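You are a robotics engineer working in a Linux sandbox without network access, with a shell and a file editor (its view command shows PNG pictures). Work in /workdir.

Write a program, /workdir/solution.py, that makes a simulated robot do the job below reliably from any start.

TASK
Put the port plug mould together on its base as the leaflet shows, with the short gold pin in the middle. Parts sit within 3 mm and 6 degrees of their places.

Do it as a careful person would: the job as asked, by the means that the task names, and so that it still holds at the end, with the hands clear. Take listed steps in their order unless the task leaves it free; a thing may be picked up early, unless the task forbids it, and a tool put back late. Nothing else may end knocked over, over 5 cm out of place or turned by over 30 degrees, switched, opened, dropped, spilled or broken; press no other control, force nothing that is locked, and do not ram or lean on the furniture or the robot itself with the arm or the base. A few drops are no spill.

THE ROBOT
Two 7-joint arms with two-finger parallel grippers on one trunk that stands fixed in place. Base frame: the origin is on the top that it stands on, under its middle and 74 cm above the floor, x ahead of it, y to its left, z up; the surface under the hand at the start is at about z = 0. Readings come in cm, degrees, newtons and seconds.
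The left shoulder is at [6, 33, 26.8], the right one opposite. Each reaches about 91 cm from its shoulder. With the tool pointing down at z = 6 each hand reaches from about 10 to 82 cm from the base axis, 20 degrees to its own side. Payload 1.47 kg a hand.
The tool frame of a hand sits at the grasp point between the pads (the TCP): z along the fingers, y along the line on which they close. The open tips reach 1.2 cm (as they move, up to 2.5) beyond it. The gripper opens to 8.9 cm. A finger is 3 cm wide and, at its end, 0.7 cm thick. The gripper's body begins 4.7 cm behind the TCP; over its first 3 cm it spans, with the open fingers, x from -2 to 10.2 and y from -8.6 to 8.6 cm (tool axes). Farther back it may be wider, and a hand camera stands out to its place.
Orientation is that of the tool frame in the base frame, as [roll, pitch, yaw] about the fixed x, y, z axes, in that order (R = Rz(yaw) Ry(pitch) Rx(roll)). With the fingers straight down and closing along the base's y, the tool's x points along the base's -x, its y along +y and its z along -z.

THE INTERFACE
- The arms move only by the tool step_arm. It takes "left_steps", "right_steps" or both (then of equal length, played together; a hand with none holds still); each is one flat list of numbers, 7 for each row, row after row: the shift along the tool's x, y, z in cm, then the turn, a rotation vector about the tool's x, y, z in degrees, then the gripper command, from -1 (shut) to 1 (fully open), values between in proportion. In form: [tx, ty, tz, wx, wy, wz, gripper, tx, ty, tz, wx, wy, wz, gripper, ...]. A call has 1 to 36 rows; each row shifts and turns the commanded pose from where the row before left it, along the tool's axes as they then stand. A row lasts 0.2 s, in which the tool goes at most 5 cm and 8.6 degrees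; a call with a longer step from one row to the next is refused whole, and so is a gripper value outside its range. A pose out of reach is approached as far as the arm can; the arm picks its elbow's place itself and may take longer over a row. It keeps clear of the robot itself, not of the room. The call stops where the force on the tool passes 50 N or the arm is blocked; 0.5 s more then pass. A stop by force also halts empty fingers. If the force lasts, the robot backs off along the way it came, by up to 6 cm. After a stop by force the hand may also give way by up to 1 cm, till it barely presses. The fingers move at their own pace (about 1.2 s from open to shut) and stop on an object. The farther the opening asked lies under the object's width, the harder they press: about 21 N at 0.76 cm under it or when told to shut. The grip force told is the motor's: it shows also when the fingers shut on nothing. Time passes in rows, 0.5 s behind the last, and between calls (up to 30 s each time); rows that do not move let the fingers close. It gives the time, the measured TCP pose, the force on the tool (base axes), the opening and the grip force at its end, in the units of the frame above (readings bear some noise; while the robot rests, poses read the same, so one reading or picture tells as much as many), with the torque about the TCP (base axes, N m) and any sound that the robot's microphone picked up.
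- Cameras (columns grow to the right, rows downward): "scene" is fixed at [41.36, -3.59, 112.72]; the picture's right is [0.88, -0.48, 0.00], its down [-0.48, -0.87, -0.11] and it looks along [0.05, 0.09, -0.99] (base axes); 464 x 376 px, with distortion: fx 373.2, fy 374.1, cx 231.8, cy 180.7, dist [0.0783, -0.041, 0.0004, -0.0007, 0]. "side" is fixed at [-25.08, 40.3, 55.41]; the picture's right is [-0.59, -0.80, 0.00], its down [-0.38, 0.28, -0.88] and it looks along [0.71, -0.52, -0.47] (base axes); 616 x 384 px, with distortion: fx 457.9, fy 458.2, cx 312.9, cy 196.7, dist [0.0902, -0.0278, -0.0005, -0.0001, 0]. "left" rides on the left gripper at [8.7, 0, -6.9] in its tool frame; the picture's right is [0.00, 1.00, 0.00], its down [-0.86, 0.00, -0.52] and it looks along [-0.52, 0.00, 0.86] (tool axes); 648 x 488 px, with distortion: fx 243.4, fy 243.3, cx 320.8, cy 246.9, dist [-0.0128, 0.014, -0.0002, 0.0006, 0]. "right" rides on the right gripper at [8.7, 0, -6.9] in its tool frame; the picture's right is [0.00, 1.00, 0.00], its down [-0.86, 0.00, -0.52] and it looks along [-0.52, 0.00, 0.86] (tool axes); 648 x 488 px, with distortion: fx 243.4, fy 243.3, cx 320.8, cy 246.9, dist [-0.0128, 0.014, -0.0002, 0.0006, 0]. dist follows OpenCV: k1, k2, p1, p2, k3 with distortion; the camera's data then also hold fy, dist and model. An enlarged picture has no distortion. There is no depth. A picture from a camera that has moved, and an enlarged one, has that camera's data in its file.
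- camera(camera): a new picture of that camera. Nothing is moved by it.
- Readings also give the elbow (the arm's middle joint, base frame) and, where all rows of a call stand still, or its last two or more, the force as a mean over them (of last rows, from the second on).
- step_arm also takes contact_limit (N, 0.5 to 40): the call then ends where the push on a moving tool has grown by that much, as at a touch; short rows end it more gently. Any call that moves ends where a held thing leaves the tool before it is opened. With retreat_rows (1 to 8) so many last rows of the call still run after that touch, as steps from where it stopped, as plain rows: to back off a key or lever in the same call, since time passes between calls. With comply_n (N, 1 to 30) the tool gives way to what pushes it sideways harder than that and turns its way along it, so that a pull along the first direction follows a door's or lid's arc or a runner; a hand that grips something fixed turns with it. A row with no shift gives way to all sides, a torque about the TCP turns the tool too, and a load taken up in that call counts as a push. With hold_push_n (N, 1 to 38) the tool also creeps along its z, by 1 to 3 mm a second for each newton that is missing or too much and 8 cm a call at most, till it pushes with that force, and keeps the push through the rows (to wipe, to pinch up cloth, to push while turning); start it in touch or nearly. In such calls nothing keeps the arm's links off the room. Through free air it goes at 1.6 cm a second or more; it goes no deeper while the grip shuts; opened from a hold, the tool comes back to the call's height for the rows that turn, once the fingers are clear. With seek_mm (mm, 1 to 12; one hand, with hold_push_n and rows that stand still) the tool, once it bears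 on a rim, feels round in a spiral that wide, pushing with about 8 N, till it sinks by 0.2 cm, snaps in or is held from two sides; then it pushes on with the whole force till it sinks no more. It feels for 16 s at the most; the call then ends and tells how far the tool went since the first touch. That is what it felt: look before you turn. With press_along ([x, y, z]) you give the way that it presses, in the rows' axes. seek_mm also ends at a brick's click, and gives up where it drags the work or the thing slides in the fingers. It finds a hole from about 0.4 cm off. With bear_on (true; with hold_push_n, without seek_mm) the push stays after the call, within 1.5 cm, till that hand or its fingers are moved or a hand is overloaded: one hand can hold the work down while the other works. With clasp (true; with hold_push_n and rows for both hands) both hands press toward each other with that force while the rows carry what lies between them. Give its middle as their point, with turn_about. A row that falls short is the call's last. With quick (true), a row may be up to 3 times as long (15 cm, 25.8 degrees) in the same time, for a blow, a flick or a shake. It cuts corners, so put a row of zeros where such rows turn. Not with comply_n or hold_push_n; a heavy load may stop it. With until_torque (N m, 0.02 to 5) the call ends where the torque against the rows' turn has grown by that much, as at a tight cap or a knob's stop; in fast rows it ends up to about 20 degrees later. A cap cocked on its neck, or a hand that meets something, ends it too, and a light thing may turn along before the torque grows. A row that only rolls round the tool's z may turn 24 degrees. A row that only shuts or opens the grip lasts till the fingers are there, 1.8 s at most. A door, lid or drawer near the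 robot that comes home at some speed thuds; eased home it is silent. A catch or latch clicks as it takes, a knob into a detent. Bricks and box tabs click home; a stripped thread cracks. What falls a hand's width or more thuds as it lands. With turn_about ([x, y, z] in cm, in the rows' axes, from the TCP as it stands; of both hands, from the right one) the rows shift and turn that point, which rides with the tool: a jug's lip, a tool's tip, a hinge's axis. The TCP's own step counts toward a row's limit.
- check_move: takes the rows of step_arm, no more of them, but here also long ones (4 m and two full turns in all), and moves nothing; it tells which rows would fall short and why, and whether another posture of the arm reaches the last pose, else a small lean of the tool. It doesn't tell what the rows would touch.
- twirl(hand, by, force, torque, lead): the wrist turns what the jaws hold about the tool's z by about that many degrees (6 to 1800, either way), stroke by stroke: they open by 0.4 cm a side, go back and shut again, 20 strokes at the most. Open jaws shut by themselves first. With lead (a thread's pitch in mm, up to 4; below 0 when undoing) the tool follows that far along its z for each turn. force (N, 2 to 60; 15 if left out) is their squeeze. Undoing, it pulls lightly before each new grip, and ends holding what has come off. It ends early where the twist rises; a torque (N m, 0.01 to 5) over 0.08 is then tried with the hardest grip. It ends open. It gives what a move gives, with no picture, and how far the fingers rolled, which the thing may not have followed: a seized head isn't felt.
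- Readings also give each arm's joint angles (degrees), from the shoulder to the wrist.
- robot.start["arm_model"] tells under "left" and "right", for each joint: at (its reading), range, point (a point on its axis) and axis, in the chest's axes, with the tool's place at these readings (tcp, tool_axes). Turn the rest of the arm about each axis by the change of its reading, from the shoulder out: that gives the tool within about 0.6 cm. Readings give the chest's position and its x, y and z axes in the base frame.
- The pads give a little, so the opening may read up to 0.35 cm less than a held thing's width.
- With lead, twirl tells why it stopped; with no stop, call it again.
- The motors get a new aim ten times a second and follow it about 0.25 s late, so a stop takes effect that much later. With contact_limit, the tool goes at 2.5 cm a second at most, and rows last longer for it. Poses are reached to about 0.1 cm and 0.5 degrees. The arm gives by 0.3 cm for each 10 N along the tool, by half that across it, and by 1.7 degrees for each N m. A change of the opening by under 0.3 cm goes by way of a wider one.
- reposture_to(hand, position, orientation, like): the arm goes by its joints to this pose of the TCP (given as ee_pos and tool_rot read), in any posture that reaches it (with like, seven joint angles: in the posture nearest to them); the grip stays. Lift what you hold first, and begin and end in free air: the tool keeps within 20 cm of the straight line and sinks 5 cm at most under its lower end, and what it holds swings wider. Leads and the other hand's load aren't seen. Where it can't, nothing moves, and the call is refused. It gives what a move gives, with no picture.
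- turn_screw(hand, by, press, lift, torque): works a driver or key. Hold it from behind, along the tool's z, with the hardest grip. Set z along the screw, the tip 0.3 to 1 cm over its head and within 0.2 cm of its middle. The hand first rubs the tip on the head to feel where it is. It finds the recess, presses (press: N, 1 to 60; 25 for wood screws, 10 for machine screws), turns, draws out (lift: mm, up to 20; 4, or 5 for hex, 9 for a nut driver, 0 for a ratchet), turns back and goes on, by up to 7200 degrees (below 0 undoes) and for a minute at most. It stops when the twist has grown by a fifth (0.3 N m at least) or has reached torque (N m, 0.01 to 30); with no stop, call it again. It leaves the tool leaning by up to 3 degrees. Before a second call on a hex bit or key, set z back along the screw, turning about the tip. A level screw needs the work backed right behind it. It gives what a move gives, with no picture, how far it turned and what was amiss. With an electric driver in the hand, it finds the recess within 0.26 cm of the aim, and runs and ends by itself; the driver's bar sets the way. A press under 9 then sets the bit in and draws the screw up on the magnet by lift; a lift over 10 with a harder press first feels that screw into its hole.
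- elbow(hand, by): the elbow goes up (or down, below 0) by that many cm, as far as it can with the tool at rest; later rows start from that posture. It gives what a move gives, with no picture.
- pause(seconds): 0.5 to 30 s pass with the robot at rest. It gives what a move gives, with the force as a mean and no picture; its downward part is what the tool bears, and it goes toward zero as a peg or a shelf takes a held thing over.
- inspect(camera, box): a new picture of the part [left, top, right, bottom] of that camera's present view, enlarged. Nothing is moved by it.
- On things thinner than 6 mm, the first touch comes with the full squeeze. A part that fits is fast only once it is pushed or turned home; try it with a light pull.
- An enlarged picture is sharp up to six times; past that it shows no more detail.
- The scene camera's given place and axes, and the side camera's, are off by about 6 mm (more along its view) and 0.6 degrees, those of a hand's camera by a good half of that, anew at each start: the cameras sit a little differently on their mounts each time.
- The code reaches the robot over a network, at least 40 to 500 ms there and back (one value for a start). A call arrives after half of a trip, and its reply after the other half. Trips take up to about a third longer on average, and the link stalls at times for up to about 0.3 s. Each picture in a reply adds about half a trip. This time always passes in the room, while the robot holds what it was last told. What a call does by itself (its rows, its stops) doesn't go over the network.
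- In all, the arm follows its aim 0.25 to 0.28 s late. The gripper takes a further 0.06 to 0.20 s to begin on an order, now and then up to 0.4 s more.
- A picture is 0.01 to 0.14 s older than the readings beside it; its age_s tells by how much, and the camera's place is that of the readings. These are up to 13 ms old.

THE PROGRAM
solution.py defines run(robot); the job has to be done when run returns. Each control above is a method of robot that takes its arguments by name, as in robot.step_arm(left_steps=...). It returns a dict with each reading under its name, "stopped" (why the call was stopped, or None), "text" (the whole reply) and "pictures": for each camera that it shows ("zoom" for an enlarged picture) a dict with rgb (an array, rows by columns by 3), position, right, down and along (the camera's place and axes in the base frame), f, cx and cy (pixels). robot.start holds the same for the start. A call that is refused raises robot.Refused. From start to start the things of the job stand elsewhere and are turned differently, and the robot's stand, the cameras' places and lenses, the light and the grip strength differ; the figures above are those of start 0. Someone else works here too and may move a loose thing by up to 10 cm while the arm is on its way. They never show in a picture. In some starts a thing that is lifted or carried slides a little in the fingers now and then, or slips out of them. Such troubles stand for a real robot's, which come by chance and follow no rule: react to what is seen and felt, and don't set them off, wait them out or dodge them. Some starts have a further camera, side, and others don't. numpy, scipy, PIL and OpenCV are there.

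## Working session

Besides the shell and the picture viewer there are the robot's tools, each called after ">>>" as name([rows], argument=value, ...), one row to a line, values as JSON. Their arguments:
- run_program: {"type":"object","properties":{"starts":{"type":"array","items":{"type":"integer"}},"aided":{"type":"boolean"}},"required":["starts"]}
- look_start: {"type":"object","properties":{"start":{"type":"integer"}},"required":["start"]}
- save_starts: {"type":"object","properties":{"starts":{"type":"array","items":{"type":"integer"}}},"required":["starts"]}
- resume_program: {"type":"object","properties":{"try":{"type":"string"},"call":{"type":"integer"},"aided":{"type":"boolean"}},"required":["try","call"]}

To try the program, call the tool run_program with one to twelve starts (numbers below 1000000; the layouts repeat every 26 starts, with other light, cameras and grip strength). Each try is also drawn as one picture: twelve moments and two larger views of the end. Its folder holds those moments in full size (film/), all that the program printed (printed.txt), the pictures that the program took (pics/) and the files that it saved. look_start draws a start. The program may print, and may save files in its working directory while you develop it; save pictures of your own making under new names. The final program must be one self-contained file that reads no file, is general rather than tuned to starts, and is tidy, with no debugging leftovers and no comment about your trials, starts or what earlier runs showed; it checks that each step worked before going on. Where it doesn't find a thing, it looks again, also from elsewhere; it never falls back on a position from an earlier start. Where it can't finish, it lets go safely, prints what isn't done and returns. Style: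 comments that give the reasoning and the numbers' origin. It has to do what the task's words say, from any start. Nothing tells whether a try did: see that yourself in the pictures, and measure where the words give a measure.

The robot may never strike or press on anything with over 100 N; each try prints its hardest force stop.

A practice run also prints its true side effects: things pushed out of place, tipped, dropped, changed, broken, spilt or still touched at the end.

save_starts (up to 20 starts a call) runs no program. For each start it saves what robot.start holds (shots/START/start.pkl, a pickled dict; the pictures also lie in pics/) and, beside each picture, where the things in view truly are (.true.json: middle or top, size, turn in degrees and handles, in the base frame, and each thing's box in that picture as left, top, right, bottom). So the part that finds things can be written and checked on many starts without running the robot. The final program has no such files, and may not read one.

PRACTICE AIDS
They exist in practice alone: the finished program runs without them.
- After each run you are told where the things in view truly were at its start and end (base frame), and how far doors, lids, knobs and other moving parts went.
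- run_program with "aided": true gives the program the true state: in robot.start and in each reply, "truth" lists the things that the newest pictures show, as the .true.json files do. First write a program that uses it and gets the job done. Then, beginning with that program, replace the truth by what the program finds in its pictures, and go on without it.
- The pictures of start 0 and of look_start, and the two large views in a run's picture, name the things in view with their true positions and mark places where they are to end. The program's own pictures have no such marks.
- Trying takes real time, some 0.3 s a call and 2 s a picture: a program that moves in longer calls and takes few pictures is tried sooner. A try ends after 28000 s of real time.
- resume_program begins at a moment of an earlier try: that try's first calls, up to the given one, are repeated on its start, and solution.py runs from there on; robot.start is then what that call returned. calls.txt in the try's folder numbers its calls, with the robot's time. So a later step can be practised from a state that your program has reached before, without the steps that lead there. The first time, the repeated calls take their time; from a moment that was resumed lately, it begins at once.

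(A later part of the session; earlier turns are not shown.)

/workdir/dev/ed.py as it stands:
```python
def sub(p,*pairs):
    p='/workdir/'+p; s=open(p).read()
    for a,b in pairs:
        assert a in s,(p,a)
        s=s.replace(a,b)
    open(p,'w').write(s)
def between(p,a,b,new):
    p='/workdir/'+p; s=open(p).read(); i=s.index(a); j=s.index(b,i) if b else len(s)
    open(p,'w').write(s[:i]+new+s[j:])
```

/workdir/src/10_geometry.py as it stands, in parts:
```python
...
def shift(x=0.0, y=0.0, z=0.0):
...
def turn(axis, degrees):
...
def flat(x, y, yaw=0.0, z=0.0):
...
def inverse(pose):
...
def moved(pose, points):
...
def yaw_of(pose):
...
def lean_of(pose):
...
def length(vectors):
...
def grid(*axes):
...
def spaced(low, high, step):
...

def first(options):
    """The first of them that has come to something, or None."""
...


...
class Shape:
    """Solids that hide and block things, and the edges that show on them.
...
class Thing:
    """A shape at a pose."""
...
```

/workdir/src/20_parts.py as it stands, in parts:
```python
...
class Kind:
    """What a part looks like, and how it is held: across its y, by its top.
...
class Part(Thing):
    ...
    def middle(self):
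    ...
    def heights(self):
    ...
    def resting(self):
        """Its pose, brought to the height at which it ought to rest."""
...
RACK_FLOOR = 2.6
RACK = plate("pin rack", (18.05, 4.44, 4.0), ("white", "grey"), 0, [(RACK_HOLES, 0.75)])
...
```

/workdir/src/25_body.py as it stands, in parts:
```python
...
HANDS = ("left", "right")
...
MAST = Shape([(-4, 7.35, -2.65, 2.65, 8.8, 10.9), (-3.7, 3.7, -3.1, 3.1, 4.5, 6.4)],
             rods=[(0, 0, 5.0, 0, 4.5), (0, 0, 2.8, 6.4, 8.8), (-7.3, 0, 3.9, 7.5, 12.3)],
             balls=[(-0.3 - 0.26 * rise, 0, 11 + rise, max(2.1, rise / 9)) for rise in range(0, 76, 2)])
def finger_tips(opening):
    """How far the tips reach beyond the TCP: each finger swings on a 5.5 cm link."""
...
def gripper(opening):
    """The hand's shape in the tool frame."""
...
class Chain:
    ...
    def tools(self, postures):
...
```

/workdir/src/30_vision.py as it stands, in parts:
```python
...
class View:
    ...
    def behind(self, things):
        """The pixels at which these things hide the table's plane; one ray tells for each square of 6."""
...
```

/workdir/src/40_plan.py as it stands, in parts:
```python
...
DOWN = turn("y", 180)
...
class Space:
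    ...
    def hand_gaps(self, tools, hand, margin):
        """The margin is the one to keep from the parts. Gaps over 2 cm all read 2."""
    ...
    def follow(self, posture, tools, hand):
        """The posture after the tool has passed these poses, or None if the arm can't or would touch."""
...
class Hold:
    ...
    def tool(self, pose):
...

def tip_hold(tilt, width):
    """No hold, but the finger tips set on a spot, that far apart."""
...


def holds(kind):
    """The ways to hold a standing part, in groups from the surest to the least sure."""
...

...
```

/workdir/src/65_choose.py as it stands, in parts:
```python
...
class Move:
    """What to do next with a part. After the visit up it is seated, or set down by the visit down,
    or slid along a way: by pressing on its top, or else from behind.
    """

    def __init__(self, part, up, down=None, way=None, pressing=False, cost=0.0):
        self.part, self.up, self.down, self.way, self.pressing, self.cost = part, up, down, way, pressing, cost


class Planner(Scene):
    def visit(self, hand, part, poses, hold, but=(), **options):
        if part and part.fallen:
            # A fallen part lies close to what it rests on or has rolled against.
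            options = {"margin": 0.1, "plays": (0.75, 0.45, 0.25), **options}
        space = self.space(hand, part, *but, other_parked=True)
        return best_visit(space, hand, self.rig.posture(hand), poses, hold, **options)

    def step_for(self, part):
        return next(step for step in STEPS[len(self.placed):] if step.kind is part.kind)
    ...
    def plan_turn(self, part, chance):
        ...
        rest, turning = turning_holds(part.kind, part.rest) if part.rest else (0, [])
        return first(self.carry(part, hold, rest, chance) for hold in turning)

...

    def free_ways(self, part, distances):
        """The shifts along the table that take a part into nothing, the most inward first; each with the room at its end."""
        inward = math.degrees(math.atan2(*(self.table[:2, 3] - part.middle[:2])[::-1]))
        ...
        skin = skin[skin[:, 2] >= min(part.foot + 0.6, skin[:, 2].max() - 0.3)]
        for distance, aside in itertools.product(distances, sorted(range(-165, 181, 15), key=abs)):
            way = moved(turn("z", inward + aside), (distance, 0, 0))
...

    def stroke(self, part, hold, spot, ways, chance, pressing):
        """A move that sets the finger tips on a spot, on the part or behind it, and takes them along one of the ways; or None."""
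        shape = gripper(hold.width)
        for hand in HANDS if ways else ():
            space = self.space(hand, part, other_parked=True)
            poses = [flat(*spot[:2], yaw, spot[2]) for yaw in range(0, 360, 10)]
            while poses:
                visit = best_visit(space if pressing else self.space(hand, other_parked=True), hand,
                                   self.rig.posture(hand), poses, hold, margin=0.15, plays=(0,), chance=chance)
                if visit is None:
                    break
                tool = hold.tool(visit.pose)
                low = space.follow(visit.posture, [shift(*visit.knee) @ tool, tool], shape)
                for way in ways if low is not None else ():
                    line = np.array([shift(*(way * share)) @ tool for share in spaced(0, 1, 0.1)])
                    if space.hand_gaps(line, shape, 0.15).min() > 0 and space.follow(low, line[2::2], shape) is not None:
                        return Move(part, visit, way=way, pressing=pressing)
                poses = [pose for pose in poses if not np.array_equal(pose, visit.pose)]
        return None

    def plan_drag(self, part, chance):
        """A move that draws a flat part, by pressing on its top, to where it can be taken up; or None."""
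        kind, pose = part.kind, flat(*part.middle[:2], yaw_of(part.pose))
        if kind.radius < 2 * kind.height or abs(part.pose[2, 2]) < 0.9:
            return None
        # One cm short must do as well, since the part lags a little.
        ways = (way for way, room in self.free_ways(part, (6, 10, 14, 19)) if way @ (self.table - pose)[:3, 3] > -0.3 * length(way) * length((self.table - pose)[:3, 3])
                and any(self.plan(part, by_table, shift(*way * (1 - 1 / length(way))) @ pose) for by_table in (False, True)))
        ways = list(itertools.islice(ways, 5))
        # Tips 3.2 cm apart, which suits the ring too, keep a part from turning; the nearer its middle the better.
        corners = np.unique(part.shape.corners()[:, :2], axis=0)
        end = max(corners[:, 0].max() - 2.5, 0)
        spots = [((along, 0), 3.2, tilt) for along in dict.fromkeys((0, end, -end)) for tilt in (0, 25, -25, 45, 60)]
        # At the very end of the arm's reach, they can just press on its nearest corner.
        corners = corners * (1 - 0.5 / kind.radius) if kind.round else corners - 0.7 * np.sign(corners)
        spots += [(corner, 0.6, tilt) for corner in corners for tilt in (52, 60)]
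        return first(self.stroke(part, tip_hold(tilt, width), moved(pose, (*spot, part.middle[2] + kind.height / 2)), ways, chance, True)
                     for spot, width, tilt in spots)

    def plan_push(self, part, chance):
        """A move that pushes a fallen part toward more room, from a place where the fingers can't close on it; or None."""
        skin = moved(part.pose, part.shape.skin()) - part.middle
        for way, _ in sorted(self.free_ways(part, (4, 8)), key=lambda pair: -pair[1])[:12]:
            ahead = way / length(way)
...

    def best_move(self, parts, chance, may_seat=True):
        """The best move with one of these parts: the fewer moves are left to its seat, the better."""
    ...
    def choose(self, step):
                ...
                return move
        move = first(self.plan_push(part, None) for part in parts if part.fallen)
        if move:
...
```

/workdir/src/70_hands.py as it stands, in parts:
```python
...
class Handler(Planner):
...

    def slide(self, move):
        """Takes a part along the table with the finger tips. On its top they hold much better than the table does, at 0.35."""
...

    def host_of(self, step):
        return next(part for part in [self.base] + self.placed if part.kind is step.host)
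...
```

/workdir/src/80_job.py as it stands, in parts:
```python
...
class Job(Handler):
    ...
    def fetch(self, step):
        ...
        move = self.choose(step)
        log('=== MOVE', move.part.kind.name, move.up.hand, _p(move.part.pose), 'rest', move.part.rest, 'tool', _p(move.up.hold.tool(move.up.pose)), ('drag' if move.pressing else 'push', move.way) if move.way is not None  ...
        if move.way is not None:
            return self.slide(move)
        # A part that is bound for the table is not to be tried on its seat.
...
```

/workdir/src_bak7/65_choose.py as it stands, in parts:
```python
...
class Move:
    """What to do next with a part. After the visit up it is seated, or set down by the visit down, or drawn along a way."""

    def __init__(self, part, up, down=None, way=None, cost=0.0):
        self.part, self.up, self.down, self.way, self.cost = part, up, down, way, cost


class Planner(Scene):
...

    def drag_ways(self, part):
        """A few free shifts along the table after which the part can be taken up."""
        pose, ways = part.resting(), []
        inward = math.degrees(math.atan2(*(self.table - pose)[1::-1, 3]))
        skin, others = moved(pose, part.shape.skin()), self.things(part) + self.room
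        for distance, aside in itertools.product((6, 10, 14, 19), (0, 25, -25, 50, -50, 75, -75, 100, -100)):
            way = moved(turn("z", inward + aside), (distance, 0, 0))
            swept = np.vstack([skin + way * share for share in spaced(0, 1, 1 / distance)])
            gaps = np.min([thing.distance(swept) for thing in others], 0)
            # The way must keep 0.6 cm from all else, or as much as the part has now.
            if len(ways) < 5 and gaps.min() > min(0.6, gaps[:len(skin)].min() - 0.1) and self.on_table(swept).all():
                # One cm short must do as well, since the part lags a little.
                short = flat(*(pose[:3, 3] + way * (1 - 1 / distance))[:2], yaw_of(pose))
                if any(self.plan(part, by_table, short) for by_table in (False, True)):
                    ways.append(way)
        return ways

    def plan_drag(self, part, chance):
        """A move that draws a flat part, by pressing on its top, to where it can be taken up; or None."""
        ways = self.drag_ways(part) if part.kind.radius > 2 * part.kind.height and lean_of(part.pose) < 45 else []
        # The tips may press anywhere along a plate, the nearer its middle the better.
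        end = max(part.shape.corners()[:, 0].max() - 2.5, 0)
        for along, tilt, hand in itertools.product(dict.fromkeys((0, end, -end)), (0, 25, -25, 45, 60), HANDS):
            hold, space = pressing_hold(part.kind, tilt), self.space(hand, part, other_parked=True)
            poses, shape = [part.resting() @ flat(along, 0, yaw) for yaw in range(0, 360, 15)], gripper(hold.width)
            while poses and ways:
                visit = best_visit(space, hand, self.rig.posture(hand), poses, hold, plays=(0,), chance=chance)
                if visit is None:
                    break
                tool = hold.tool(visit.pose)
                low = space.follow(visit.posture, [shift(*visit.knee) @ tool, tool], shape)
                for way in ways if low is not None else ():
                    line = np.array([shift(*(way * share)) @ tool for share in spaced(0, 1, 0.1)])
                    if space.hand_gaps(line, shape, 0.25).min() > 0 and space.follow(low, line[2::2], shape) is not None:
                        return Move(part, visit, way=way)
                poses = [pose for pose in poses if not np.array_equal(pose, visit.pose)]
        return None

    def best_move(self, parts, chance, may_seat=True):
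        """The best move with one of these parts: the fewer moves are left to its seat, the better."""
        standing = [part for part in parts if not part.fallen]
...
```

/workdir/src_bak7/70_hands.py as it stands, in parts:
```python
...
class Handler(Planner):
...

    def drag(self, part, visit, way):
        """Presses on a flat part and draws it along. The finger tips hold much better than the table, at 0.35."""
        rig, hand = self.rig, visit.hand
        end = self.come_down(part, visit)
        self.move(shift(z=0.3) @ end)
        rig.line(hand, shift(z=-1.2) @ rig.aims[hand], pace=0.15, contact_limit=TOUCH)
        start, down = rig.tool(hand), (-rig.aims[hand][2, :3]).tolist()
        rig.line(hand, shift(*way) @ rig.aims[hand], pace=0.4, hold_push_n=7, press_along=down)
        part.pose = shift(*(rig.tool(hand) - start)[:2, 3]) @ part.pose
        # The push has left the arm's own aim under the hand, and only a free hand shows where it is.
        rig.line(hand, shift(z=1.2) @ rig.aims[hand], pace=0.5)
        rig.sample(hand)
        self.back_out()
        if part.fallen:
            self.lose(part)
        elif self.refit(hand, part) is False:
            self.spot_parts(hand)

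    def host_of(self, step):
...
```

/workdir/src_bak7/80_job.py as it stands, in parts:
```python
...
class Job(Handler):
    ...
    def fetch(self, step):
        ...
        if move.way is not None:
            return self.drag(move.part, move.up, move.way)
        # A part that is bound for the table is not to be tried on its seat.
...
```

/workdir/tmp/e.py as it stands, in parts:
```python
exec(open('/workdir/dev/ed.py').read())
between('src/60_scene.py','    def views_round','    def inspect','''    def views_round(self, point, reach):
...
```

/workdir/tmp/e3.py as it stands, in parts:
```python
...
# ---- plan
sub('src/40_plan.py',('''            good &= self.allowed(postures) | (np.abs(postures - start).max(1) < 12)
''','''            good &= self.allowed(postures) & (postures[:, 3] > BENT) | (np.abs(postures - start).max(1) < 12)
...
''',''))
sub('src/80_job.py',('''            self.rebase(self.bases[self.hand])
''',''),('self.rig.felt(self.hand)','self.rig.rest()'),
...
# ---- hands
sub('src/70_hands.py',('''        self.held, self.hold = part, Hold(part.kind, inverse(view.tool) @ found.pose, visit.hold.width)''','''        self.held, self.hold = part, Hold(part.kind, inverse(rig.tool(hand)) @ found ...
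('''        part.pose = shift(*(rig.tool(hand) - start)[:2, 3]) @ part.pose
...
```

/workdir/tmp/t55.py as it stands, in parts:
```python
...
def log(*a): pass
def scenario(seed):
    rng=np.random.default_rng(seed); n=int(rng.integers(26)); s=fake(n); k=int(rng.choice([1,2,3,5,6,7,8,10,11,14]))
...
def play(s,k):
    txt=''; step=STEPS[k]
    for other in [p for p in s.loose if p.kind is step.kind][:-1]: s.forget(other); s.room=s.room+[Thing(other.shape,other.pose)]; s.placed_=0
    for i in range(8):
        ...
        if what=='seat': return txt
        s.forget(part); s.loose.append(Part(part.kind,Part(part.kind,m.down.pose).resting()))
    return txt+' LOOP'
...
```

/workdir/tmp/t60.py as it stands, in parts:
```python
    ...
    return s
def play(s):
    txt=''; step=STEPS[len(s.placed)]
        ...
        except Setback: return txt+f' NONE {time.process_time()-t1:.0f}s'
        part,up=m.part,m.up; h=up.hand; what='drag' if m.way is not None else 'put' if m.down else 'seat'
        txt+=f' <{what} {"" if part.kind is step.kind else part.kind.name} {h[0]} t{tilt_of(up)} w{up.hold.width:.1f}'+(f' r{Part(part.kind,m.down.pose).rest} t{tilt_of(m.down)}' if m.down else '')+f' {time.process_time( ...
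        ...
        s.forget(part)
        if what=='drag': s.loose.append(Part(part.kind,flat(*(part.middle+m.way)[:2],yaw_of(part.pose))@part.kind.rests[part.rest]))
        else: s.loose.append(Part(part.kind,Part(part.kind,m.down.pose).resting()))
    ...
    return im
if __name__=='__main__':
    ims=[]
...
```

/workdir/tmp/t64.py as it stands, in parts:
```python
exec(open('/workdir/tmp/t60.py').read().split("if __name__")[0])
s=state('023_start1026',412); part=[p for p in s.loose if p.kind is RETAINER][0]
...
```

```bash
cd /workdir; export OMP_NUM_THREADS=1; python3 - <<'E'
exec(open('dev/ed.py').read())
sub('src/10_geometry.py',('def first(options)','def first_of(options)'))
sub('src/65_choose.py',('return first(','return first_of('),('move = first(','move = first_of('),
('def free_ways(self, part, distances):','def free_ways(self, part, distances, asides):'),
('''"""The shifts along the table that take a part into nothing, the most inward first; each with the room at its end."""''',
'''"""Shifts along the table, so many degrees off the way to the base, that keep a part clear; each with the room at its end."""'''),
('itertools.product(distances, sorted(range(-165, 181, 15), key=abs))','itertools.product(distances, sorted(asides, key=abs))'),
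('''self.free_ways(part, (6, 10, 14, 19)) if way @ (self.table - pose)[:3, 3] > -0.3 * length(way) * length((self.table - pose)[:3, 3])
                and any(''','''self.free_ways(part, (6, 10, 14, 19), range(-100, 101, 25))
                if any('''),('for way, room in self.free_ways','for way, _ in self.free_ways'),
('self.free_ways(part, (4, 8))','self.free_ways(part, (4, 8), range(0, 360, 15))'))
E
ps aux | grep t25 | head -3; cat tmp/t25.out | tail -n +9
sed -i "s/what='drag' if m.way is not None/what=('drag' if m.pressing else 'push') if m.way is not None/; s/if what=='drag': s.loose/if m.way is not None: s.loose/" tmp/t60.py
sed -i "s/what='drag' if m.way is not None/what=('drag' if m.pressing else 'push') if m.way is not None/; s/s.forget(part); s.loose.append(Part(part.kind,Part(part.kind,m.down.pose).resting()))/s.forget(part); s.loose.append(Part(part.kind,Part(part.kind,(m.down.pose if m.down else shift(*m.way)@part.pose)).resting()))/" tmp/t55.py
python3 tmp/t60.py 023_start1020:860; for i in 12 42 50; do python3 tmp/t55.py $i $((i+1)); done
```

```text
agent     5987  0.0  0.0   4320  2612 ?        S    16:39   0:00 grep t25
023_start1020:860 ejector pin rest 1 slant 0 foot 0.0 [5.634 6.493 0.568]
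023_start1020:860  NONE 34s
12 L15 k3 ejector pin r1 (13.7,0.4) z0.0  NONE 38s
42 L2 k10 core insert r2 (10.0,6.1) z0.0  NONE 160s
50 L20 k10 core insert r0 (-0.1,2.8) z3.8  NONE 119s
```

```bash
cd /workdir; export OMP_NUM_THREADS=1; ps aux | grep -c "t25.py"; cat tmp/t25.out | tail -n +9; cat > tmp/t65.py <<'E'
exec(open('/workdir/tmp/t60.py').read().split("if __name__")[0])
src55=open('/workdir/tmp/t55.py').read(); exec(src55[src55.index('def scenario'):src55.index('def play')])
cases=[state('023_start1020',860)]+[scenario(i)[0] for i in (12,42,50)]; ims=[]
for s in cases:
    part=[p for p in s.loose if p.fallen][0]; ims.append(top(s,part.middle,12))
    ways=sorted(s.free_ways(part,(4,8),range(0,360,15)),key=lambda p:-p[1]); R=inverse(s.table)[:3,:3]
    print(part.kind.name,len(ways),[((R@w).round(1).tolist(),round(g,1)) for w,g in ways[:6]])
    skin=moved(part.pose,part.shape.skin())-part.middle; space=s.space('right',other_parked=True)
    for way,_ in ways[:12]:
        ahead=way/length(way); out=[]
        for gap,tilt in itertools.product((1.1,2.0),(0,25,-25,45)):
            spot=part.middle*(1,1,0)+ahead*((skin@ahead).min()-gap)+(0,0,part.foot+0.3); h=tip_hold(tilt,0.1)
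            out.append(space.hand_gaps(np.array([h.tool(flat(*spot[:2],y,spot[2])) for y in range(0,360,10)]),gripper(.1),.15).max())
        print('  ',(R@way).round(1),np.round(out,2))
sheet(ims,2,scale=0.7)
E
python3 tmp/t65.py
```

```text
1
8  <drag retainer plate(4,18) l t25 41s> <seat spring(82,7) l t32 1s> <seat locating ring(83,13) l t30 0s> 58
9  <put ejector plate(80,1) l t30 1s> <seat spring(7,3) l t32 6s> <put spacer block(12,-20) l t30 20s> <drag locating ring(4,-21) l t25 218s> <seat locating ring(9,-18) l t30 19s> 297
10  <put retainer plate(82,7) l t30 1s> 18
11  <drag ejector plate(81,1) l t45 8s> <put ejector plate(75,1) r t30 1s> <seat spacer block(9,17) r t30 3s> 30
12  <drag retainer plate(88,-20) r t45 6s> <put retainer plate(83,-17) r t45 1s> <seat spring(33,-34) l t22 14s> 58
13  <put cover plate(69,2) l t0 11s> <drag retainer plate(88,-7) r t45 7s> <put retainer plate(79,-5) r t45 0s> 35
14  <put ejector plate(5,-13) r t30 16s> <seat locating ring(82,7) l t30 0s> 28
15  <put cover plate(72,2) l t15 16s> <drag retainer plate(89,-9) r t45 10s> <put retainer plate(78,-0) l t45 0s> 40
16  <put spacer block(8,-22) r t30 3s> 16
17  <drag ejector plate(83,8) l t25 11s> <put ejector plate(79,12) l t30 1s> route spring 2 4 1s 32
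18  <put core insert(6,-4) l t22 20s> 43
19  <put retainer plate(84,7) l t45 1s> <seat cover plate(84,-5) r t45 0s> 13
20  <seat spacer block(11,-20) l t30 5s> 22
21  <seat spring(86,7) l t32 1s> <seat locating ring(81,-1) l t30 0s> 11
22  <drag retainer plate(87,-4) r t45 5s> <put retainer plate(81,-3) l t45 0s> 19
23  <put retainer plate(86,-8) r t45 1s> 35
24  <seat spring(-8,6) l t32 8s> route spring 3 3 5s 31
25  <put ejector plate(80,6) l t30 1s> <put retainer plate(85,-19) r t60 0s> 14
ejector pin 1 [([3.9, -0.8, -0.0], np.float64(0.2))]
   [ 3.9 -0.8 -0. ] [0.03 0.1  0.1  0.19 0.13 0.26 0.26 0.14]
ejector pin 10 [([5.8, -5.5, -0.0], np.float64(4.9)), ([4.2, -6.8, -0.0], np.float64(4.7)), ([7.0, -3.8, -0.0], np.float64(3.2)), ([2.3, -7.7, -0.0], np.float64(3.2)), ([2.1, -3.4, -0.0], np.float64(2.4)), ([2.9, -2.8, -0.0], np.float64(2.1))]
   [ 5.8 -5.5 -0. ] [-0.31 -0.31 -0.31 -0.33 -0.32 -0.32 -0.32 -0.34]
   [ 4.2 -6.8 -0. ] [-0.16 -0.14 -0.14 -0.11 -0.21 -0.07 -0.07  0.02]
   [ 7.  -3.8 -0. ] [-0.45 -0.43 -0.43 -0.41 -0.44 -0.41 -0.41 -0.4 ]
   [ 2.3 -7.7 -0. ] [-0.39 -0.39 -0.39 -0.42 -0.33 -0.33 -0.33 -0.33]
   [ 2.1 -3.4 -0. ] [-0.16 -0.14 -0.14 -0.11 -0.21 -0.07 -0.07  0.02]
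   [ 2.9 -2.8 -0. ] [-0.31 -0.31 -0.31 -0.33 -0.32 -0.32 -0.32 -0.34]
   [ 0.2 -8.  -0. ] [-0.29 -0.29 -0.29 -0.29 -0.31 -0.31 -0.31 -0.31]
   [ 1.1 -3.8 -0. ] [-0.39 -0.39 -0.39 -0.42 -0.33 -0.33 -0.33 -0.33]
   [ 3.5 -1.9 -0. ] [-0.45 -0.43 -0.43 -0.41 -0.44 -0.41 -0.41 -0.4 ]
   [ 0.1 -4.  -0. ] [-0.29 -0.29 -0.29 -0.29 -0.31 -0.31 -0.31 -0.31]
core insert 15 [([-4.2, 6.8, -0.0], np.float64(6.7)), ([-5.8, 5.5, -0.0], np.float64(5.9)), ([-2.3, 7.7, -0.0], np.float64(4.6)), ([-7.0, 3.8, 0.0], np.float64(4.2)), ([-2.1, 3.4, -0.0], np.float64(3.6)), ([-2.9, 2.8, -0.0], np.float64(3.2))]
   [-4.2  6.8 -0. ] [-0.39 -0.02 -0.02 -0.19 -0.06  0.11  0.11  0.19]
   [-5.8  5.5 -0. ] [-0.27  0.03  0.03 -0.21  0.25  0.71  0.3   0.23]
   [-2.3  7.7 -0. ] [-0.39 -0.29 -0.29 -0.28 -0.35 -0.12 -0.12 -0.09]
   [-7.   3.8  0. ] [-0.38 -0.11 -0.11 -0.32 -0.34  0.18  0.18 -0.16]
   [-2.1  3.4 -0. ] [-0.39 -0.02 -0.02 -0.19 -0.06  0.11  0.11  0.19]
   [-2.9  2.8 -0. ] [-0.27  0.03  0.03 -0.21  0.25  0.71  0.3   0.23]
   [-1.1  3.8 -0. ] [-0.39 -0.29 -0.29 -0.28 -0.35 -0.12 -0.12 -0.09]
   [-0.2  8.  -0. ] [-0.4  -0.19 -0.19 -0.35 -0.43 -0.2  -0.2  -0.21]
   [-0.1  4.  -0. ] [-0.4  -0.19 -0.19 -0.35 -0.43 -0.2  -0.2  -0.21]
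   [-3.5  1.9  0. ] [-0.38 -0.11 -0.11 -0.32 -0.34  0.18  0.18 -0.16]
   [-7.8  1.9  0. ] [-0.43 -0.39 -0.39 -0.42 -0.41 -0.34 -0.34 -0.4 ]
   [ 0.9  3.9 -0. ] [-0.44 -0.3  -0.3  -0.34 -0.44 -0.42 -0.42 -0.3 ]
core insert 20 [([-0.3, 8.0, 0.0], np.float64(6.0)), ([1.8, 7.8, 0.0], np.float64(5.8)), ([-2.4, 7.6, 0.0], np.float64(5.7)), ([3.7, 7.1, -0.0], np.float64(5.2)), ([-4.3, 6.8, 0.0], np.float64(5.0)), ([5.4, 5.9, -0.0], np.float64(4.3))]
   [-0.3  8.   0. ] [-0.48 -0.47 -0.47 -0.59 -0.48 -0.49 -0.49 -0.71]
   [1.8 7.8 0. ] [-0.45 -0.45 -0.45 -0.57 -0.48 -0.48 -0.48 -0.74]
   [-2.4  7.6  0. ] [-0.46 -0.46 -0.46 -0.53 -0.49 -0.47 -0.47 -0.79]
   [ 3.7  7.1 -0. ] [-0.46 -0.46 -0.46 -0.5  -0.47 -0.46 -0.46 -0.75]
   [-4.3  6.8  0. ] [-0.48 -0.46 -0.46 -0.48 -0.44 -0.44 -0.44 -0.72]
   [ 5.4  5.9 -0. ] [-0.48 -0.47 -0.47 -0.48 -0.49 -0.47 -0.47 -0.68]
   [-5.9  5.4  0. ] [-0.46 -0.47 -0.47 -0.48 -0.49 -0.48 -0.48 -0.56]
   [ 6.8  4.3 -0. ] [-0.47 -0.47 -0.47 -0.4  -0.45 -0.45 -0.45 -0.49]
   [-0.2  4.   0. ] [-0.48 -0.47 -0.47 -0.59 -0.48 -0.49 -0.49 -0.71]
   [0.9 3.9 0. ] [-0.45 -0.45 -0.45 -0.57 -0.48 -0.48 -0.48 -0.74]
   [-1.2  3.8  0. ] [-0.46 -0.46 -0.46 -0.53 -0.49 -0.47 -0.47 -0.79]
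   [-7.1  3.7  0. ] [-0.45 -0.48 -0.48 -0.46 -0.48 -0.48 -0.48 -0.44]
```

View /workdir/tmp/a.png

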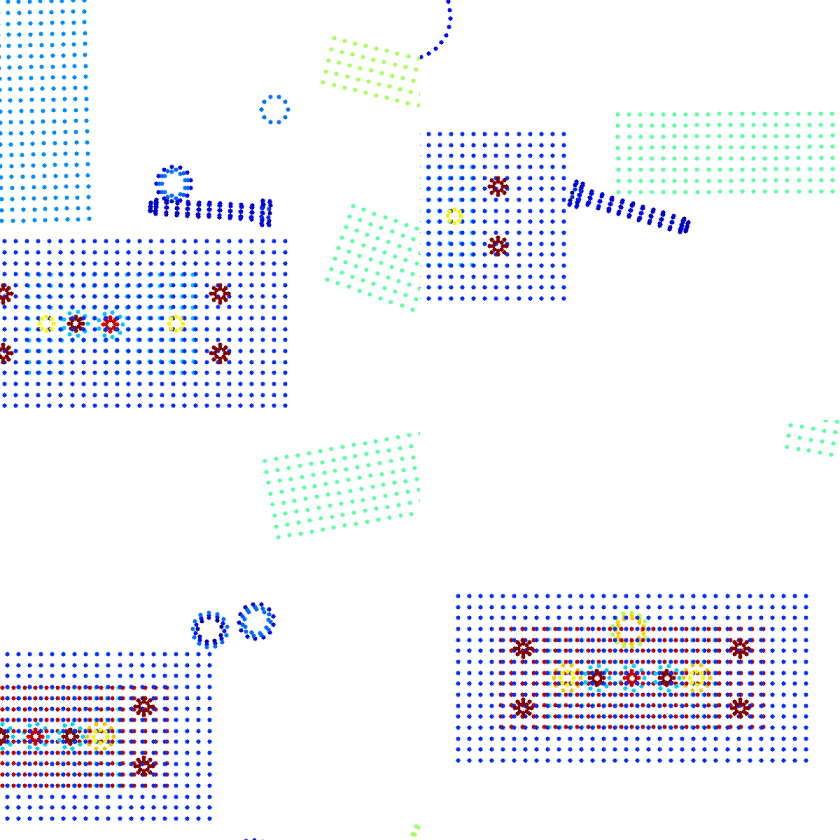

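```bash
cd /workdir; export OMP_NUM_THREADS=1; python3 - <<'E'
exec(open('dev/ed.py').read())
between('src/65_choose.py','    def free_ways','    def best_move','''    def stroke(self, part, hold, spot, ways, chance, pressing):
        """A move that sets the finger tips on a spot, on the part or behind it, and takes them along one of the ways; or None."""
        shape, poses = gripper(hold.width), np.array([flat(*spot[:2], yaw, spot[2]) for yaw in range(0, 360, 10)])
        for hand in HANDS:
            around = self.space(hand, part, other_parked=True)
            above, left = around if pressing else self.space(hand, other_parked=True), poses
            while len(left) and (visit := best_visit(above, hand, self.rig.posture(hand), left, hold, 0.15, (0,), chance)):
                tool = hold.tool(visit.pose)
                low = around.follow(visit.posture, [shift(*visit.knee) @ tool, tool], shape)
                for way in ways if low is not None else ():
                    line = np.array([shift(*(way * share)) @ tool for share in spaced(0, 1, 0.1)])
                    if around.hand_gaps(line, shape, 0.15).min() > 0 and around.follow(low, line[2::2], shape) is not None:
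                        return Move(part, visit, way=way, pressing=pressing)
                left = left[(left != visit.pose).any((1, 2))]
        return None

    def gaps_along(self, part, points, way):
        """How near the points of a part come to other things, for each cm of a way."""
        swept = points + spaced(0, 1, 1 / length(way))[:, None, None] * way
        gaps = np.min([thing.distance(swept) for thing in self.things(part) + self.room], (0, 2))
        return np.where(self.on_table(swept).all(1), gaps, -1)

    def drag_ways(self, part, pose):
        """The free shifts along the table after which the part can be taken up, the shortest first."""
        inward = math.degrees(math.atan2(*(self.table - pose)[1::-1, 3]))
        for distance, aside in itertools.product((6, 10, 14, 19), (0, 25, -25, 50, -50, 75, -75, 100, -100)):
            way = moved(turn("z", inward + aside), (distance, 0, 0))
            gaps = self.gaps_along(part, moved(part.resting(), part.shape.skin()), way)
            # The way must keep 0.6 cm from all else, or as much as the part has now. It may end 1 cm short, as the part lags.
            if gaps.min() > min(0.6, gaps[0] - 0.1) and any(self.plan(part, by_table, shift(*way * (1 - 1 / distance)) @ pose)
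                                                            for by_table in (False, True)):
                yield way

    def plan_drag(self, part, chance):
        """A move that draws a flat part, by pressing on its top, to where it can be taken up; or None."""
        kind, pose = part.kind, flat(*part.middle[:2], yaw_of(part.pose))
        lies_flat = kind.radius > 2 * kind.height and abs(part.pose[2, 2]) > 0.9
        ways = list(itertools.islice(self.drag_ways(part, pose), 5 * lies_flat))
        # Tips 3.2 cm apart, which suits the ring too, keep a part from turning; the nearer its middle the better.
        corners = np.unique(part.shape.corners()[:, :2], axis=0)
        end = max(corners[:, 0].max() - 2.5, 0)
        spots = [((along, 0), 3.2, tilt) for along in dict.fromkeys((0, end, -end)) for tilt in (0, 25, -25, 45, 60)]
        # At the very end of the arm's reach, they can just press on its nearest corner.
        corners = corners * (1 - 0.5 / kind.radius) if kind.round else corners - 0.7 * np.sign(corners)
        spots += [(corner, 0.6, tilt) for corner in corners for tilt in (52, 60)]
        return first_of(self.stroke(part, tip_hold(tilt, width), moved(pose, (*spot, part.middle[2] + kind.height / 2)), ways, chance, True)
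                        for spot, width, tilt in spots if ways)

    def plan_push(self, part):
        """A move that pushes a fallen part, or one end of it, toward more room; or None."""
        options = []
        for along, heading, distance in itertools.product((0.5, 0.15, 0.85)[:3 if part.rest else 1], range(0, 360, 20), (3, 6)):
            point, ahead = moved(part.pose, (0, 0, along * part.kind.height)), moved(turn("z", heading), (1, 0, 0))
            gaps = self.gaps_along(part, point[None] + (0, 0, 1.2 * bool(part.foot)), distance * ahead)
            if gaps.min() > gaps[0] - 0.3 and gaps[-1] > gaps[0] + 0.5:
                options.append((gaps[0] - gaps[-1], np.append(point[:2], part.foot + 0.3), ahead, distance))
        return first_of(self.stroke(part, tip_hold(tilt, 0.1), point - gap * ahead, [(distance + gap - 1) * ahead], None, False)
                        for _, point, ahead, distance in sorted(options, key=lambda option: option[0])
                        for gap, tilt in itertools.product((1.5, 2.2, 3.2), (0, 25, -25, 45)))

''')
sub('src/65_choose.py',('self.plan_push(part, None)','self.plan_push(part)'))
E
sed -i 's/for other in \[p for p in s.loose if p.kind is step.kind\]\[:-1\]: s.forget(other); s.room=s.room+\[Thing(other.shape,other.pose)\]; s.placed_=0/for other in [p for p in s.loose if p.kind is step.kind][:-1]: s.forget(other)/' tmp/t55.py
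python3 tmp/t60.py 023_start1020:860 & for i in 12 42; do python3 tmp/t55.py $i $((i+1)); done; wait
```

```text
12 L15 k3 ejector pin r1 (13.7,0.4) z0.0  NONE 139s
42 L2 k10 core insert r2 (10.0,6.1) z0.0  <put  r t30 w2.0 r1 t51 2s> <put  r t60 w1.7 r0 t39 1s> <seat  r t0 w1.7 0s>
023_start1020:860 ejector pin rest 1 slant 0 foot 0.0 [5.634 6.493 0.568]
023_start1020:860  NONE 181s
```

```bash
cd /workdir; export OMP_NUM_THREADS=1; cat > tmp/t65.py <<'E'
exec(open('/workdir/tmp/t60.py').read().split("if __name__")[0])
src55=open('/workdir/tmp/t55.py').read(); exec(src55[src55.index('def scenario'):src55.index('def play')])
s=[lambda:state('023_start1020',860),lambda:scenario(12)[0]][int(sys.argv[1])]()
part=[p for p in s.loose if p.fallen][0]; R=inverse(s.table); n=0
def stroke(part,hold,spot,ways,chance,pressing):
    global n
    shape=gripper(hold.width); tools=np.array([hold.tool(flat(*spot[:2],y,spot[2])) for y in range(0,360,10)])
    above=s.space('right',other_parked=True); around=s.space('right',part,other_parked=True)
    g=above.hand_gaps(tools,shape,.15)
    if g.max()>0:
        L=[around.hand_gaps(np.array([shift(*(ways[0]*k))@t for k in spaced(0,1,.1)]),shape,.15).min() for t in tools[g>0]]
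        U=[above.hand_gaps(np.array([shift(z=k)@t for k in spaced(0,14,1)]),shape,.15).min() for t in tools[g>0]]
        print(moved(R,spot).round(1),(R[:3,:3]@ways[0]).round(1),round(180-lean_of(tools[0])),'start',(g>0).sum(),'line',np.round(max(L),2),'up',np.round(max(U),2),'both',np.round(np.minimum(L,U).max(),2)); n+=1
        if n>25: sys.exit()
s.stroke=stroke; s.plan_push(part)
E
python3 tmp/t65.py 0 > tmp/o0 & python3 tmp/t65.py 1 > tmp/o1; wait; cat tmp/o0; echo; cat tmp/o1
```

```text
[1.2 5.9 0.3] [ 6.8  2.5 -0. ] 45 start 1 line -0.49 up 0.03 both -0.49
[1.1 6.6 0.3] [ 4.2 -0.  -0. ] 0 start 11 line -0.47 up 0.17 both -0.47
[1.1 6.6 0.3] [ 4.2 -0.  -0. ] 45 start 15 line -0.46 up 0.26 both -0.46
[0.1 6.6 0.3] [ 5.2 -0.  -0. ] 25 start 1 line -0.47 up 0.18 both -0.47
[0.1 6.6 0.3] [ 5.2 -0.  -0. ] 25 start 1 line -0.47 up 0.18 both -0.47
[1.1 6.6 0.3] [ 7.2 -0.  -0. ] 0 start 11 line -0.48 up 0.17 both -0.48
[1.1 6.6 0.3] [ 7.2 -0.  -0. ] 45 start 15 line -0.43 up 0.26 both -0.43
[0.1 6.6 0.3] [ 8.2 -0.  -0. ] 25 start 1 line -0.39 up 0.18 both -0.39
[0.1 6.6 0.3] [ 8.2 -0.  -0. ] 25 start 1 line -0.39 up 0.18 both -0.39
[1.2 5.9 0.3] [ 3.9  1.4 -0. ] 45 start 1 line -0.48 up 0.03 both -0.48
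[6.3 7.7 0.3] [-4.9 -1.8  0. ] 45 start 7 line -0.47 up 0.13 both -0.47
[1.2 7.4 0.3] [ 3.9 -1.4 -0. ] 0 start 4 line -0.48 up 0.05 both -0.48
[1.2 7.4 0.3] [ 3.9 -1.4 -0. ] 25 start 1 line -0.45 up 0.1 both -0.45
[1.2 7.4 0.3] [ 3.9 -1.4 -0. ] 25 start 1 line -0.45 up 0.1 both -0.45
[1.2 7.4 0.3] [ 3.9 -1.4 -0. ] 45 start 10 line -0.45 up 0.21 both -0.45
[0.3 7.7 0.3] [ 4.9 -1.8 -0. ] 0 start 4 line -0.47 up 0.06 both -0.47
[0.3 7.7 0.3] [ 4.9 -1.8 -0. ] 25 start 7 line -0.43 up 0.24 both -0.43
[0.3 7.7 0.3] [ 4.9 -1.8 -0. ] 25 start 7 line -0.43 up 0.24 both -0.43
[0.3 7.7 0.3] [ 4.9 -1.8 -0. ] 45 start 2 line -0.46 up 0.06 both -0.46

[11.1  3.2  0.3] [ 1.3 -7.1 -0. ] 45 start 1 line -1.18 up 0.05 both -1.18
[11.1  3.2  0.3] [ 0.7 -4.1 -0. ] 45 start 1 line -0.84 up 0.05 both -0.84
```

```bash
cd /workdir; export OMP_NUM_THREADS=1; python3 - <<'E'
exec(open('dev/ed.py').read())
between('src/40_plan.py','def tip_hold','def holds(','''def tip_hold(tilt, width, edge):
    """No hold, but the finger tips set on a spot: that far apart, and bearing that far toward their lower corners."""
    tool = DOWN @ turn("y", tilt)
    point = moved(tool, (-edge * np.sign(tilt), 0, finger_tips(width)))
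    return Hold(Kind("spot", Shape(rods=[(0, 0, 0.1, 0, 0)]), ()), inverse(shift(*-point) @ tool), width)


def presses(part):
    """Where on a part the finger tips may press to draw it along, and how; the surest first."""
    kind = part.kind
    if kind.radius > 2 * kind.height and abs(part.pose[2, 2]) > 0.9:
        # Tips 3.2 cm apart, which suits the ring too, keep a flat part from turning; the nearer its middle the better.
        corners = np.unique(kind.shape.corners()[:, :2], axis=0)
        end = max(corners[:, 0].max() - 2.5, 0)
        found = [((along, 0, 0), tip_hold(tilt, 3.2, 1.6)) for along in dict.fromkeys((0, end, -end)) for tilt in (0, 25, -25, 45, 60)]
        # At the very end of the arm's reach, they can just press on its nearest corner.
        corners = corners * (1 - 0.5 / kind.radius) if kind.round else corners - 0.7 * np.sign(corners)
        found += [((*corner, 0), tip_hold(tilt, 0.6, 1.6)) for corner in corners for tilt in (52, 60)]
    else:
        # Under tips that lean by more than twice the table's angle of friction, a round part would roll away.
        found = [((0, 0, along * kind.height), tip_hold(tilt, 0.3, 0.7))
                 for along in (0, -0.2, 0.2) for tilt in (0, 25, -25) if kind.round and abs(part.pose[2, 2]) < 0.5]
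    for offset, hold in found:
        plumb = moved(part.pose, kind.middle + offset) + grid([0], [0], spaced(0, 1.5, 0.03))
        yield plumb[np.argmax(part.distance(plumb) > 0)], hold


''')
between('src/65_choose.py','    def stroke(',None,'''    def drag_ways(self, part):
        """The free shifts along the table after which the part can be taken up, the shortest first."""
        pose = part.resting()
        skin, others = moved(pose, part.shape.skin()), self.things(part) + self.room
        inward = math.degrees(math.atan2(*(self.table - pose)[1::-1, 3]))
        headings = [inward + aside for aside in (0, 25, -25, 50, -50, 75, -75, 100, -100)]
        if abs(pose[2, 2]) < 0.5:
            # On its side it follows only along its axis.
            headings = [math.degrees(math.atan2(pose[1, 2], pose[0, 2])) + aside for aside in (0, 180, 12, 192, -12, 168)]
        for distance, heading in itertools.product((6, 10, 14, 19), headings):
            way = moved(turn("z", heading), (distance, 0, 0))
            swept = skin + spaced(0, 1, 1 / distance)[:, None, None] * way
            gaps = np.min([thing.distance(swept) for thing in others], (0, 2))
            # The way must keep 0.6 cm from all else, or nearly as much as the part has now.
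            if gaps.min() > min(0.6, gaps[0] - 0.2) and self.on_table(swept).all():
                with self.without(part):
                    # One cm short must do as well, since the part lags a little.
                    helps = self.plan_take([Part(part.kind, shift(*way * (1 - 1 / distance)) @ pose)], None)
                if helps:
                    yield way

    def plan_drag(self, part, chance):
        """A move that draws a part, by pressing on its top, to where it can be taken up; or None."""
        spots = [] if part.astray else list(presses(part))
        ways = spots and list(itertools.islice(self.drag_ways(part), 5))
        for (spot, hold), hand in itertools.product(spots, HANDS) if ways else ():
            above, around = self.space(hand, other_parked=True), self.space(hand, part, other_parked=True)
            # The visit ends 3 mm over the spot.
            poses, shape = [flat(*spot[:2], yaw, spot[2] + 0.3) for yaw in range(0, 360, 10)], gripper(hold.width)
            while poses and (visit := best_visit(above, hand, self.rig.posture(hand), poses, hold, 0.1, (0,), chance)):
                tool = shift(z=-0.3) @ hold.tool(visit.pose)
                low = around.follow(visit.posture, [shift(*visit.knee) @ tool, tool], shape)
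                for way in ways if low is not None else ():
                    line = np.array([shift(*(way * share)) @ tool for share in spaced(0, 1, 0.1)])
                    if around.hand_gaps(line, shape, 0.2).min() > 0 and around.follow(low, line[2::2], shape) is not None:
                        return Move(part, visit, way=way)
                poses = [pose for pose in poses if not np.array_equal(pose, visit.pose)]
        return None

    def plan_take(self, parts, chance, may_seat=True):
        """The best move that takes up one of these parts: the fewer moves are left to its seat, the better."""
        standing = [part for part in parts if not part.fallen]
        for by_table in (False, True) if may_seat else (True,):
            options = [self.plan(part, by_table, chance=chance) for part in standing]
            if any(options):
                return min(filter(None, options), key=lambda move: move.cost)
        return first_of(plan(part, chance) for plan in (self.plan_turn, self.plan_rescue) for part in parts)

    def best_move(self, parts, chance, may_seat=True):
        return self.plan_take(parts, chance, may_seat) or first_of(self.plan_drag(part, chance) for part in parts)

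    def choose(self, step):
        """The next move toward this step: with one of its parts, or first with another that is astray or in the way."""
        strays = sorted((part for part in self.loose if part.astray and part.kind is not RACK), key=lambda part: -part.heights().max())
        move = first_of(self.best_move([stray], chance) for chance in (None, self.chance) for stray in strays)
        if move:
            return move
        # Nothing is seated over a part that has come to rest on the mould.
        blocking = [stray for stray in strays if (np.abs(moved(inverse(self.table), stray.middle)[:2]) < (8, 3.5)).all()]
        parts = blocking or [part for part in self.loose if part.kind is step.kind]
        near = sorted(((min(other.distance(part.middle[None])[0] for part in parts), i, other)
                       for i, other in enumerate(self.loose) if other not in parts and other.kind is not RACK and other.foot != RACK_FLOOR))
        for chance in (None, self.chance):
            move = None if blocking else self.best_move(parts, chance)
            for gap, _, other in near[:3]:
                if move is None and gap < 18:
                    with self.without(other):
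                        helps = self.best_move(parts, chance, not blocking)
                    move = helps and self.best_move([other], None, may_seat=False)
            if move:
                return move
        # It may not lie as is thought, so it is to be found afresh.
        self.lose(parts[0])
        raise Setback(f"no way to take up the {parts[0].kind.name}")
''')
sub('src/65_choose.py',('''    """What to do next with a part. After the visit up it is seated, or set down by the visit down,
    or slid along a way: by pressing on its top, or else from behind.
    """

    def __init__(self, part, up, down=None, way=None, pressing=False, cost=0.0):
        self.part, self.up, self.down, self.way, self.pressing, self.cost = part, up, down, way, pressing, cost
''','''    """What to do next with a part. After the visit up it is seated, or set down by the visit down, or drawn along a way."""

    def __init__(self, part, up, down=None, way=None, cost=0.0):
        self.part, self.up, self.down, self.way, self.cost = part, up, down, way, cost
'''),('''class Planner(Scene):
''','''class Planner(Scene):
    @contextlib.contextmanager
    def without(self, part):
        """For planning as if a loose part had been taken away."""
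        self.forget(part)
        yield
        self.loose.append(part)

'''))
between('src/70_hands.py','    def slide(','    def host_of','''    def drag(self, part, visit, way):
        """Presses on a part and draws it along. The finger tips hold much better than the table, at 0.35."""
        rig, hand = self.rig, visit.hand
        self.move(self.come_down(part, visit))
        rig.line(hand, shift(z=-1.2) @ rig.aims[hand], pace=0.15, contact_limit=TOUCH)
        start, down = rig.tool(hand), (-rig.aims[hand][2, :3]).tolist()
        rig.line(hand, shift(*way) @ rig.aims[hand], pace=0.4, hold_push_n=7, press_along=down)
        part.pose = shift(*(rig.tool(hand) - start)[:2, 3]) @ part.pose
        # The push has left the arm's own aim under the hand, and only a free hand shows where it is.
        rig.line(hand, shift(z=1.2) @ rig.aims[hand], pace=0.5)
        rig.sample(hand)
        self.back_out()
        if part.fallen:
            self.lose(part)
        elif self.refit(hand, part) is False:
            self.spot_parts(hand)

''')
sub('src/80_job.py',('return self.slide(move)','return self.drag(move.part, move.up, move.way)'),("('drag' if move.pressing else 'push', move.way)","('drag', move.way)"))
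E
sed -i "s/('drag' if m.pressing else 'push')/'drag'/" tmp/t60.py tmp/t55.py
python3 tmp/t60.py 023_start1020:860 & for i in 12; do python3 tmp/t55.py $i $((i+1)); done; python3 tmp/t25.py 0; wait
```

```text
023_start1020:860 ejector pin rest 1 slant 0 foot 0.0 [5.634 6.493 0.568]
023_start1020:860  NONE 14s
12 L15 k3 ejector pin r1 (13.7,0.4) z0.0  NONE 63s
0  <put cover plate(69,-4) l t15 7s> <drag ejector plate(85,-7) r t45 4s> 25
```

```bash
cd /workdir; export OMP_NUM_THREADS=1; cat > tmp/t65.py <<'E'
exec(open('/workdir/tmp/t60.py').read().split("if __name__")[0])
src55=open('/workdir/tmp/t55.py').read(); exec(src55[src55.index('def scenario'):src55.index('def play')])
s=[lambda:state('023_start1020',860),lambda:scenario(12)[0]][int(sys.argv[1])]()
part=[p for p in s.loose if p.fallen][0]; R=inverse(s.table)
if sys.argv[1]=='0' and len(sys.argv)>2: s.forget(sorted(s.loose,key=lambda o:o.distance(part.middle[None])[0])[1])
ways=list(itertools.islice(s.drag_ways(part),5)); print([(R[:3,:3]@w).round(1) for w in ways])
above=s.space('right',other_parked=True); around=s.space('right',part,other_parked=True)
for spot,hold in presses(part):
    shape=gripper(hold.width); tools=np.array([hold.tool(flat(*spot[:2],y,spot[2]+.3)) for y in range(0,360,10)])
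    g=above.hand_gaps(tools,shape,.1); print(moved(R,spot).round(2),round(180-lean_of(tools[0])),'start',(g>0).sum(),g.max().round(2),end=' ')
    if g.max()>0: print([np.round(max(around.hand_gaps(np.array([shift(*(w*k-(0,0,.3)))@t for k in spaced(0,1,.1)]),shape,.2).min() for t in tools[g>0]),2) for w in ways],end='')
    print()
E
(python3 tmp/t65.py 0; python3 tmp/t65.py 0 1) > tmp/o0 & python3 tmp/t65.py 1 > tmp/o1; wait; cat tmp/o0; echo; cat tmp/o1
```

```text
[]
[5.63 6.49 0.99] 0 start 12 0.09 []
[5.63 6.49 0.99] 25 start 8 0.16 []
[5.63 6.49 0.99] 25 start 8 0.16 []
[6.99 6.42 1.06] 0 start 3 0.02 []
[6.99 6.42 1.06] 25 start 8 0.17 []
[6.99 6.42 1.06] 25 start 8 0.17 []
[4.28 6.57 0.92] 0 start 0 -0.32 
[4.28 6.57 0.92] 25 start 0 -0.19 
[4.28 6.57 0.92] 25 start 0 -0.19 
[]
[5.63 6.49 0.99] 0 start 14 0.13 []
[5.63 6.49 0.99] 25 start 8 0.16 []
[5.63 6.49 0.99] 25 start 8 0.16 []
[6.99 6.42 1.06] 0 start 3 0.02 []
[6.99 6.42 1.06] 25 start 8 0.17 []
[6.99 6.42 1.06] 25 start 8 0.17 []
[4.28 6.57 0.92] 0 start 20 0.17 []
[4.28 6.57 0.92] 25 start 11 0.16 []
[4.28 6.57 0.92] 25 start 10 0.16 []

[array([ 5.3, -2.9, -0. ]), array([ 8.8, -4.8, -0. ]), array([12.3, -6.7, -0. ]), array([16.7, -9.1, -0. ])]
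[13.73  0.36  0.98] 0 start 0 -0.27 
[13.73  0.36  0.98] 25 start 0 -0.27 
[13.73  0.36  0.98] 25 start 0 -0.27 
[12.43  0.74  1.05] 0 start 0 -0.14 
[12.43  0.74  1.05] 25 start 0 -0.15 
[12.43  0.74  1.05] 25 start 0 -0.15 
[15.04 -0.03  0.91] 0 start 0 -0.14 
[15.04 -0.03  0.91] 25 start 0 -0.14 
[15.04 -0.03  0.91] 25 start 0 -0.14 
```

```bash
cd /workdir; export OMP_NUM_THREADS=1; cat > tmp/t66.py <<'E'
exec(open('/workdir/tmp/t60.py').read().split("if __name__")[0])
src55=open('/workdir/tmp/t55.py').read(); exec(src55[src55.index('def scenario'):src55.index('def play')])
s=scenario(12)[0]; part=[p for p in s.loose if p.fallen][0]; R=inverse(s.table)
print([(t.kind.name,moved(R,t.middle).round(1).tolist()) for t in s.things() if length(t.middle-part.middle)<18])
spot,hold=list(presses(part))[7]; shape=gripper(hold.width)
for y in range(0,360,30):
    T=hold.tool(flat(*spot[:2],y,spot[2]+.3)); d=[(round(Thing(shape,T).distance(moved(t.pose,t.shape.skin())).min(),2),getattr(t,'kind',MAST).__dict__.get('name','room')) for t in s.things()+s.room]; print(y,sorted(d)[:3])
E
python3 tmp/t66.py
```

```text
[('base', [0.0, -0.0, 5.6]), ('ejector plate', [-0.0, -0.0, 2.2]), ('gold pin', [0.0, 0.0, 5.2]), ('ejector pin', [-2.0, -0.0, 5.8]), ('core insert', [22.0, 15.9, 1.0]), ('locating ring', [1.0, 11.4, 0.6]), ('spacer block', [10.5, 17.0, 2.3]), ('pin rack', [22.1, 3.6, 2.0]), ('ejector pin', [13.7, 0.4, 0.6])]
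0 [(np.float64(-0.56), 'base'), (np.float64(-0.04), 'pin rack'), (np.float64(-0.02), 'ejector pin')]
30 [(np.float64(-0.22), 'pin rack'), (np.float64(-0.13), 'base'), (np.float64(0.06), 'ejector pin')]
60 [(np.float64(-0.17), 'pin rack'), (np.float64(0.18), 'ejector pin'), (np.float64(0.77), 'base')]
90 [(np.float64(-0.24), 'pin rack'), (np.float64(0.24), 'ejector pin'), (np.float64(2.79), 'base')]
120 [(np.float64(-0.17), 'pin rack'), (np.float64(0.02), 'ejector pin'), (np.float64(3.4), 'base')]
150 [(np.float64(-0.24), 'pin rack'), (np.float64(0.1), 'ejector pin'), (np.float64(2.96), 'base')]
180 [(np.float64(-0.04), 'pin rack'), (np.float64(0.1), 'ejector pin'), (np.float64(3.1), 'base')]
210 [(np.float64(-0.26), 'pin rack'), (np.float64(0.01), 'ejector pin'), (np.float64(2.96), 'base')]
240 [(np.float64(-0.23), 'pin rack'), (np.float64(0.25), 'ejector pin'), (np.float64(3.41), 'base')]
270 [(np.float64(-0.24), 'pin rack'), (np.float64(0.17), 'ejector pin'), (np.float64(2.77), 'base')]
300 [(np.float64(-0.29), 'pin rack'), (np.float64(0.05), 'ejector pin'), (np.float64(0.69), 'base')]
330 [(np.float64(-0.29), 'pin rack'), (np.float64(-0.14), 'base'), (np.float64(-0.01), 'ejector pin')]
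```

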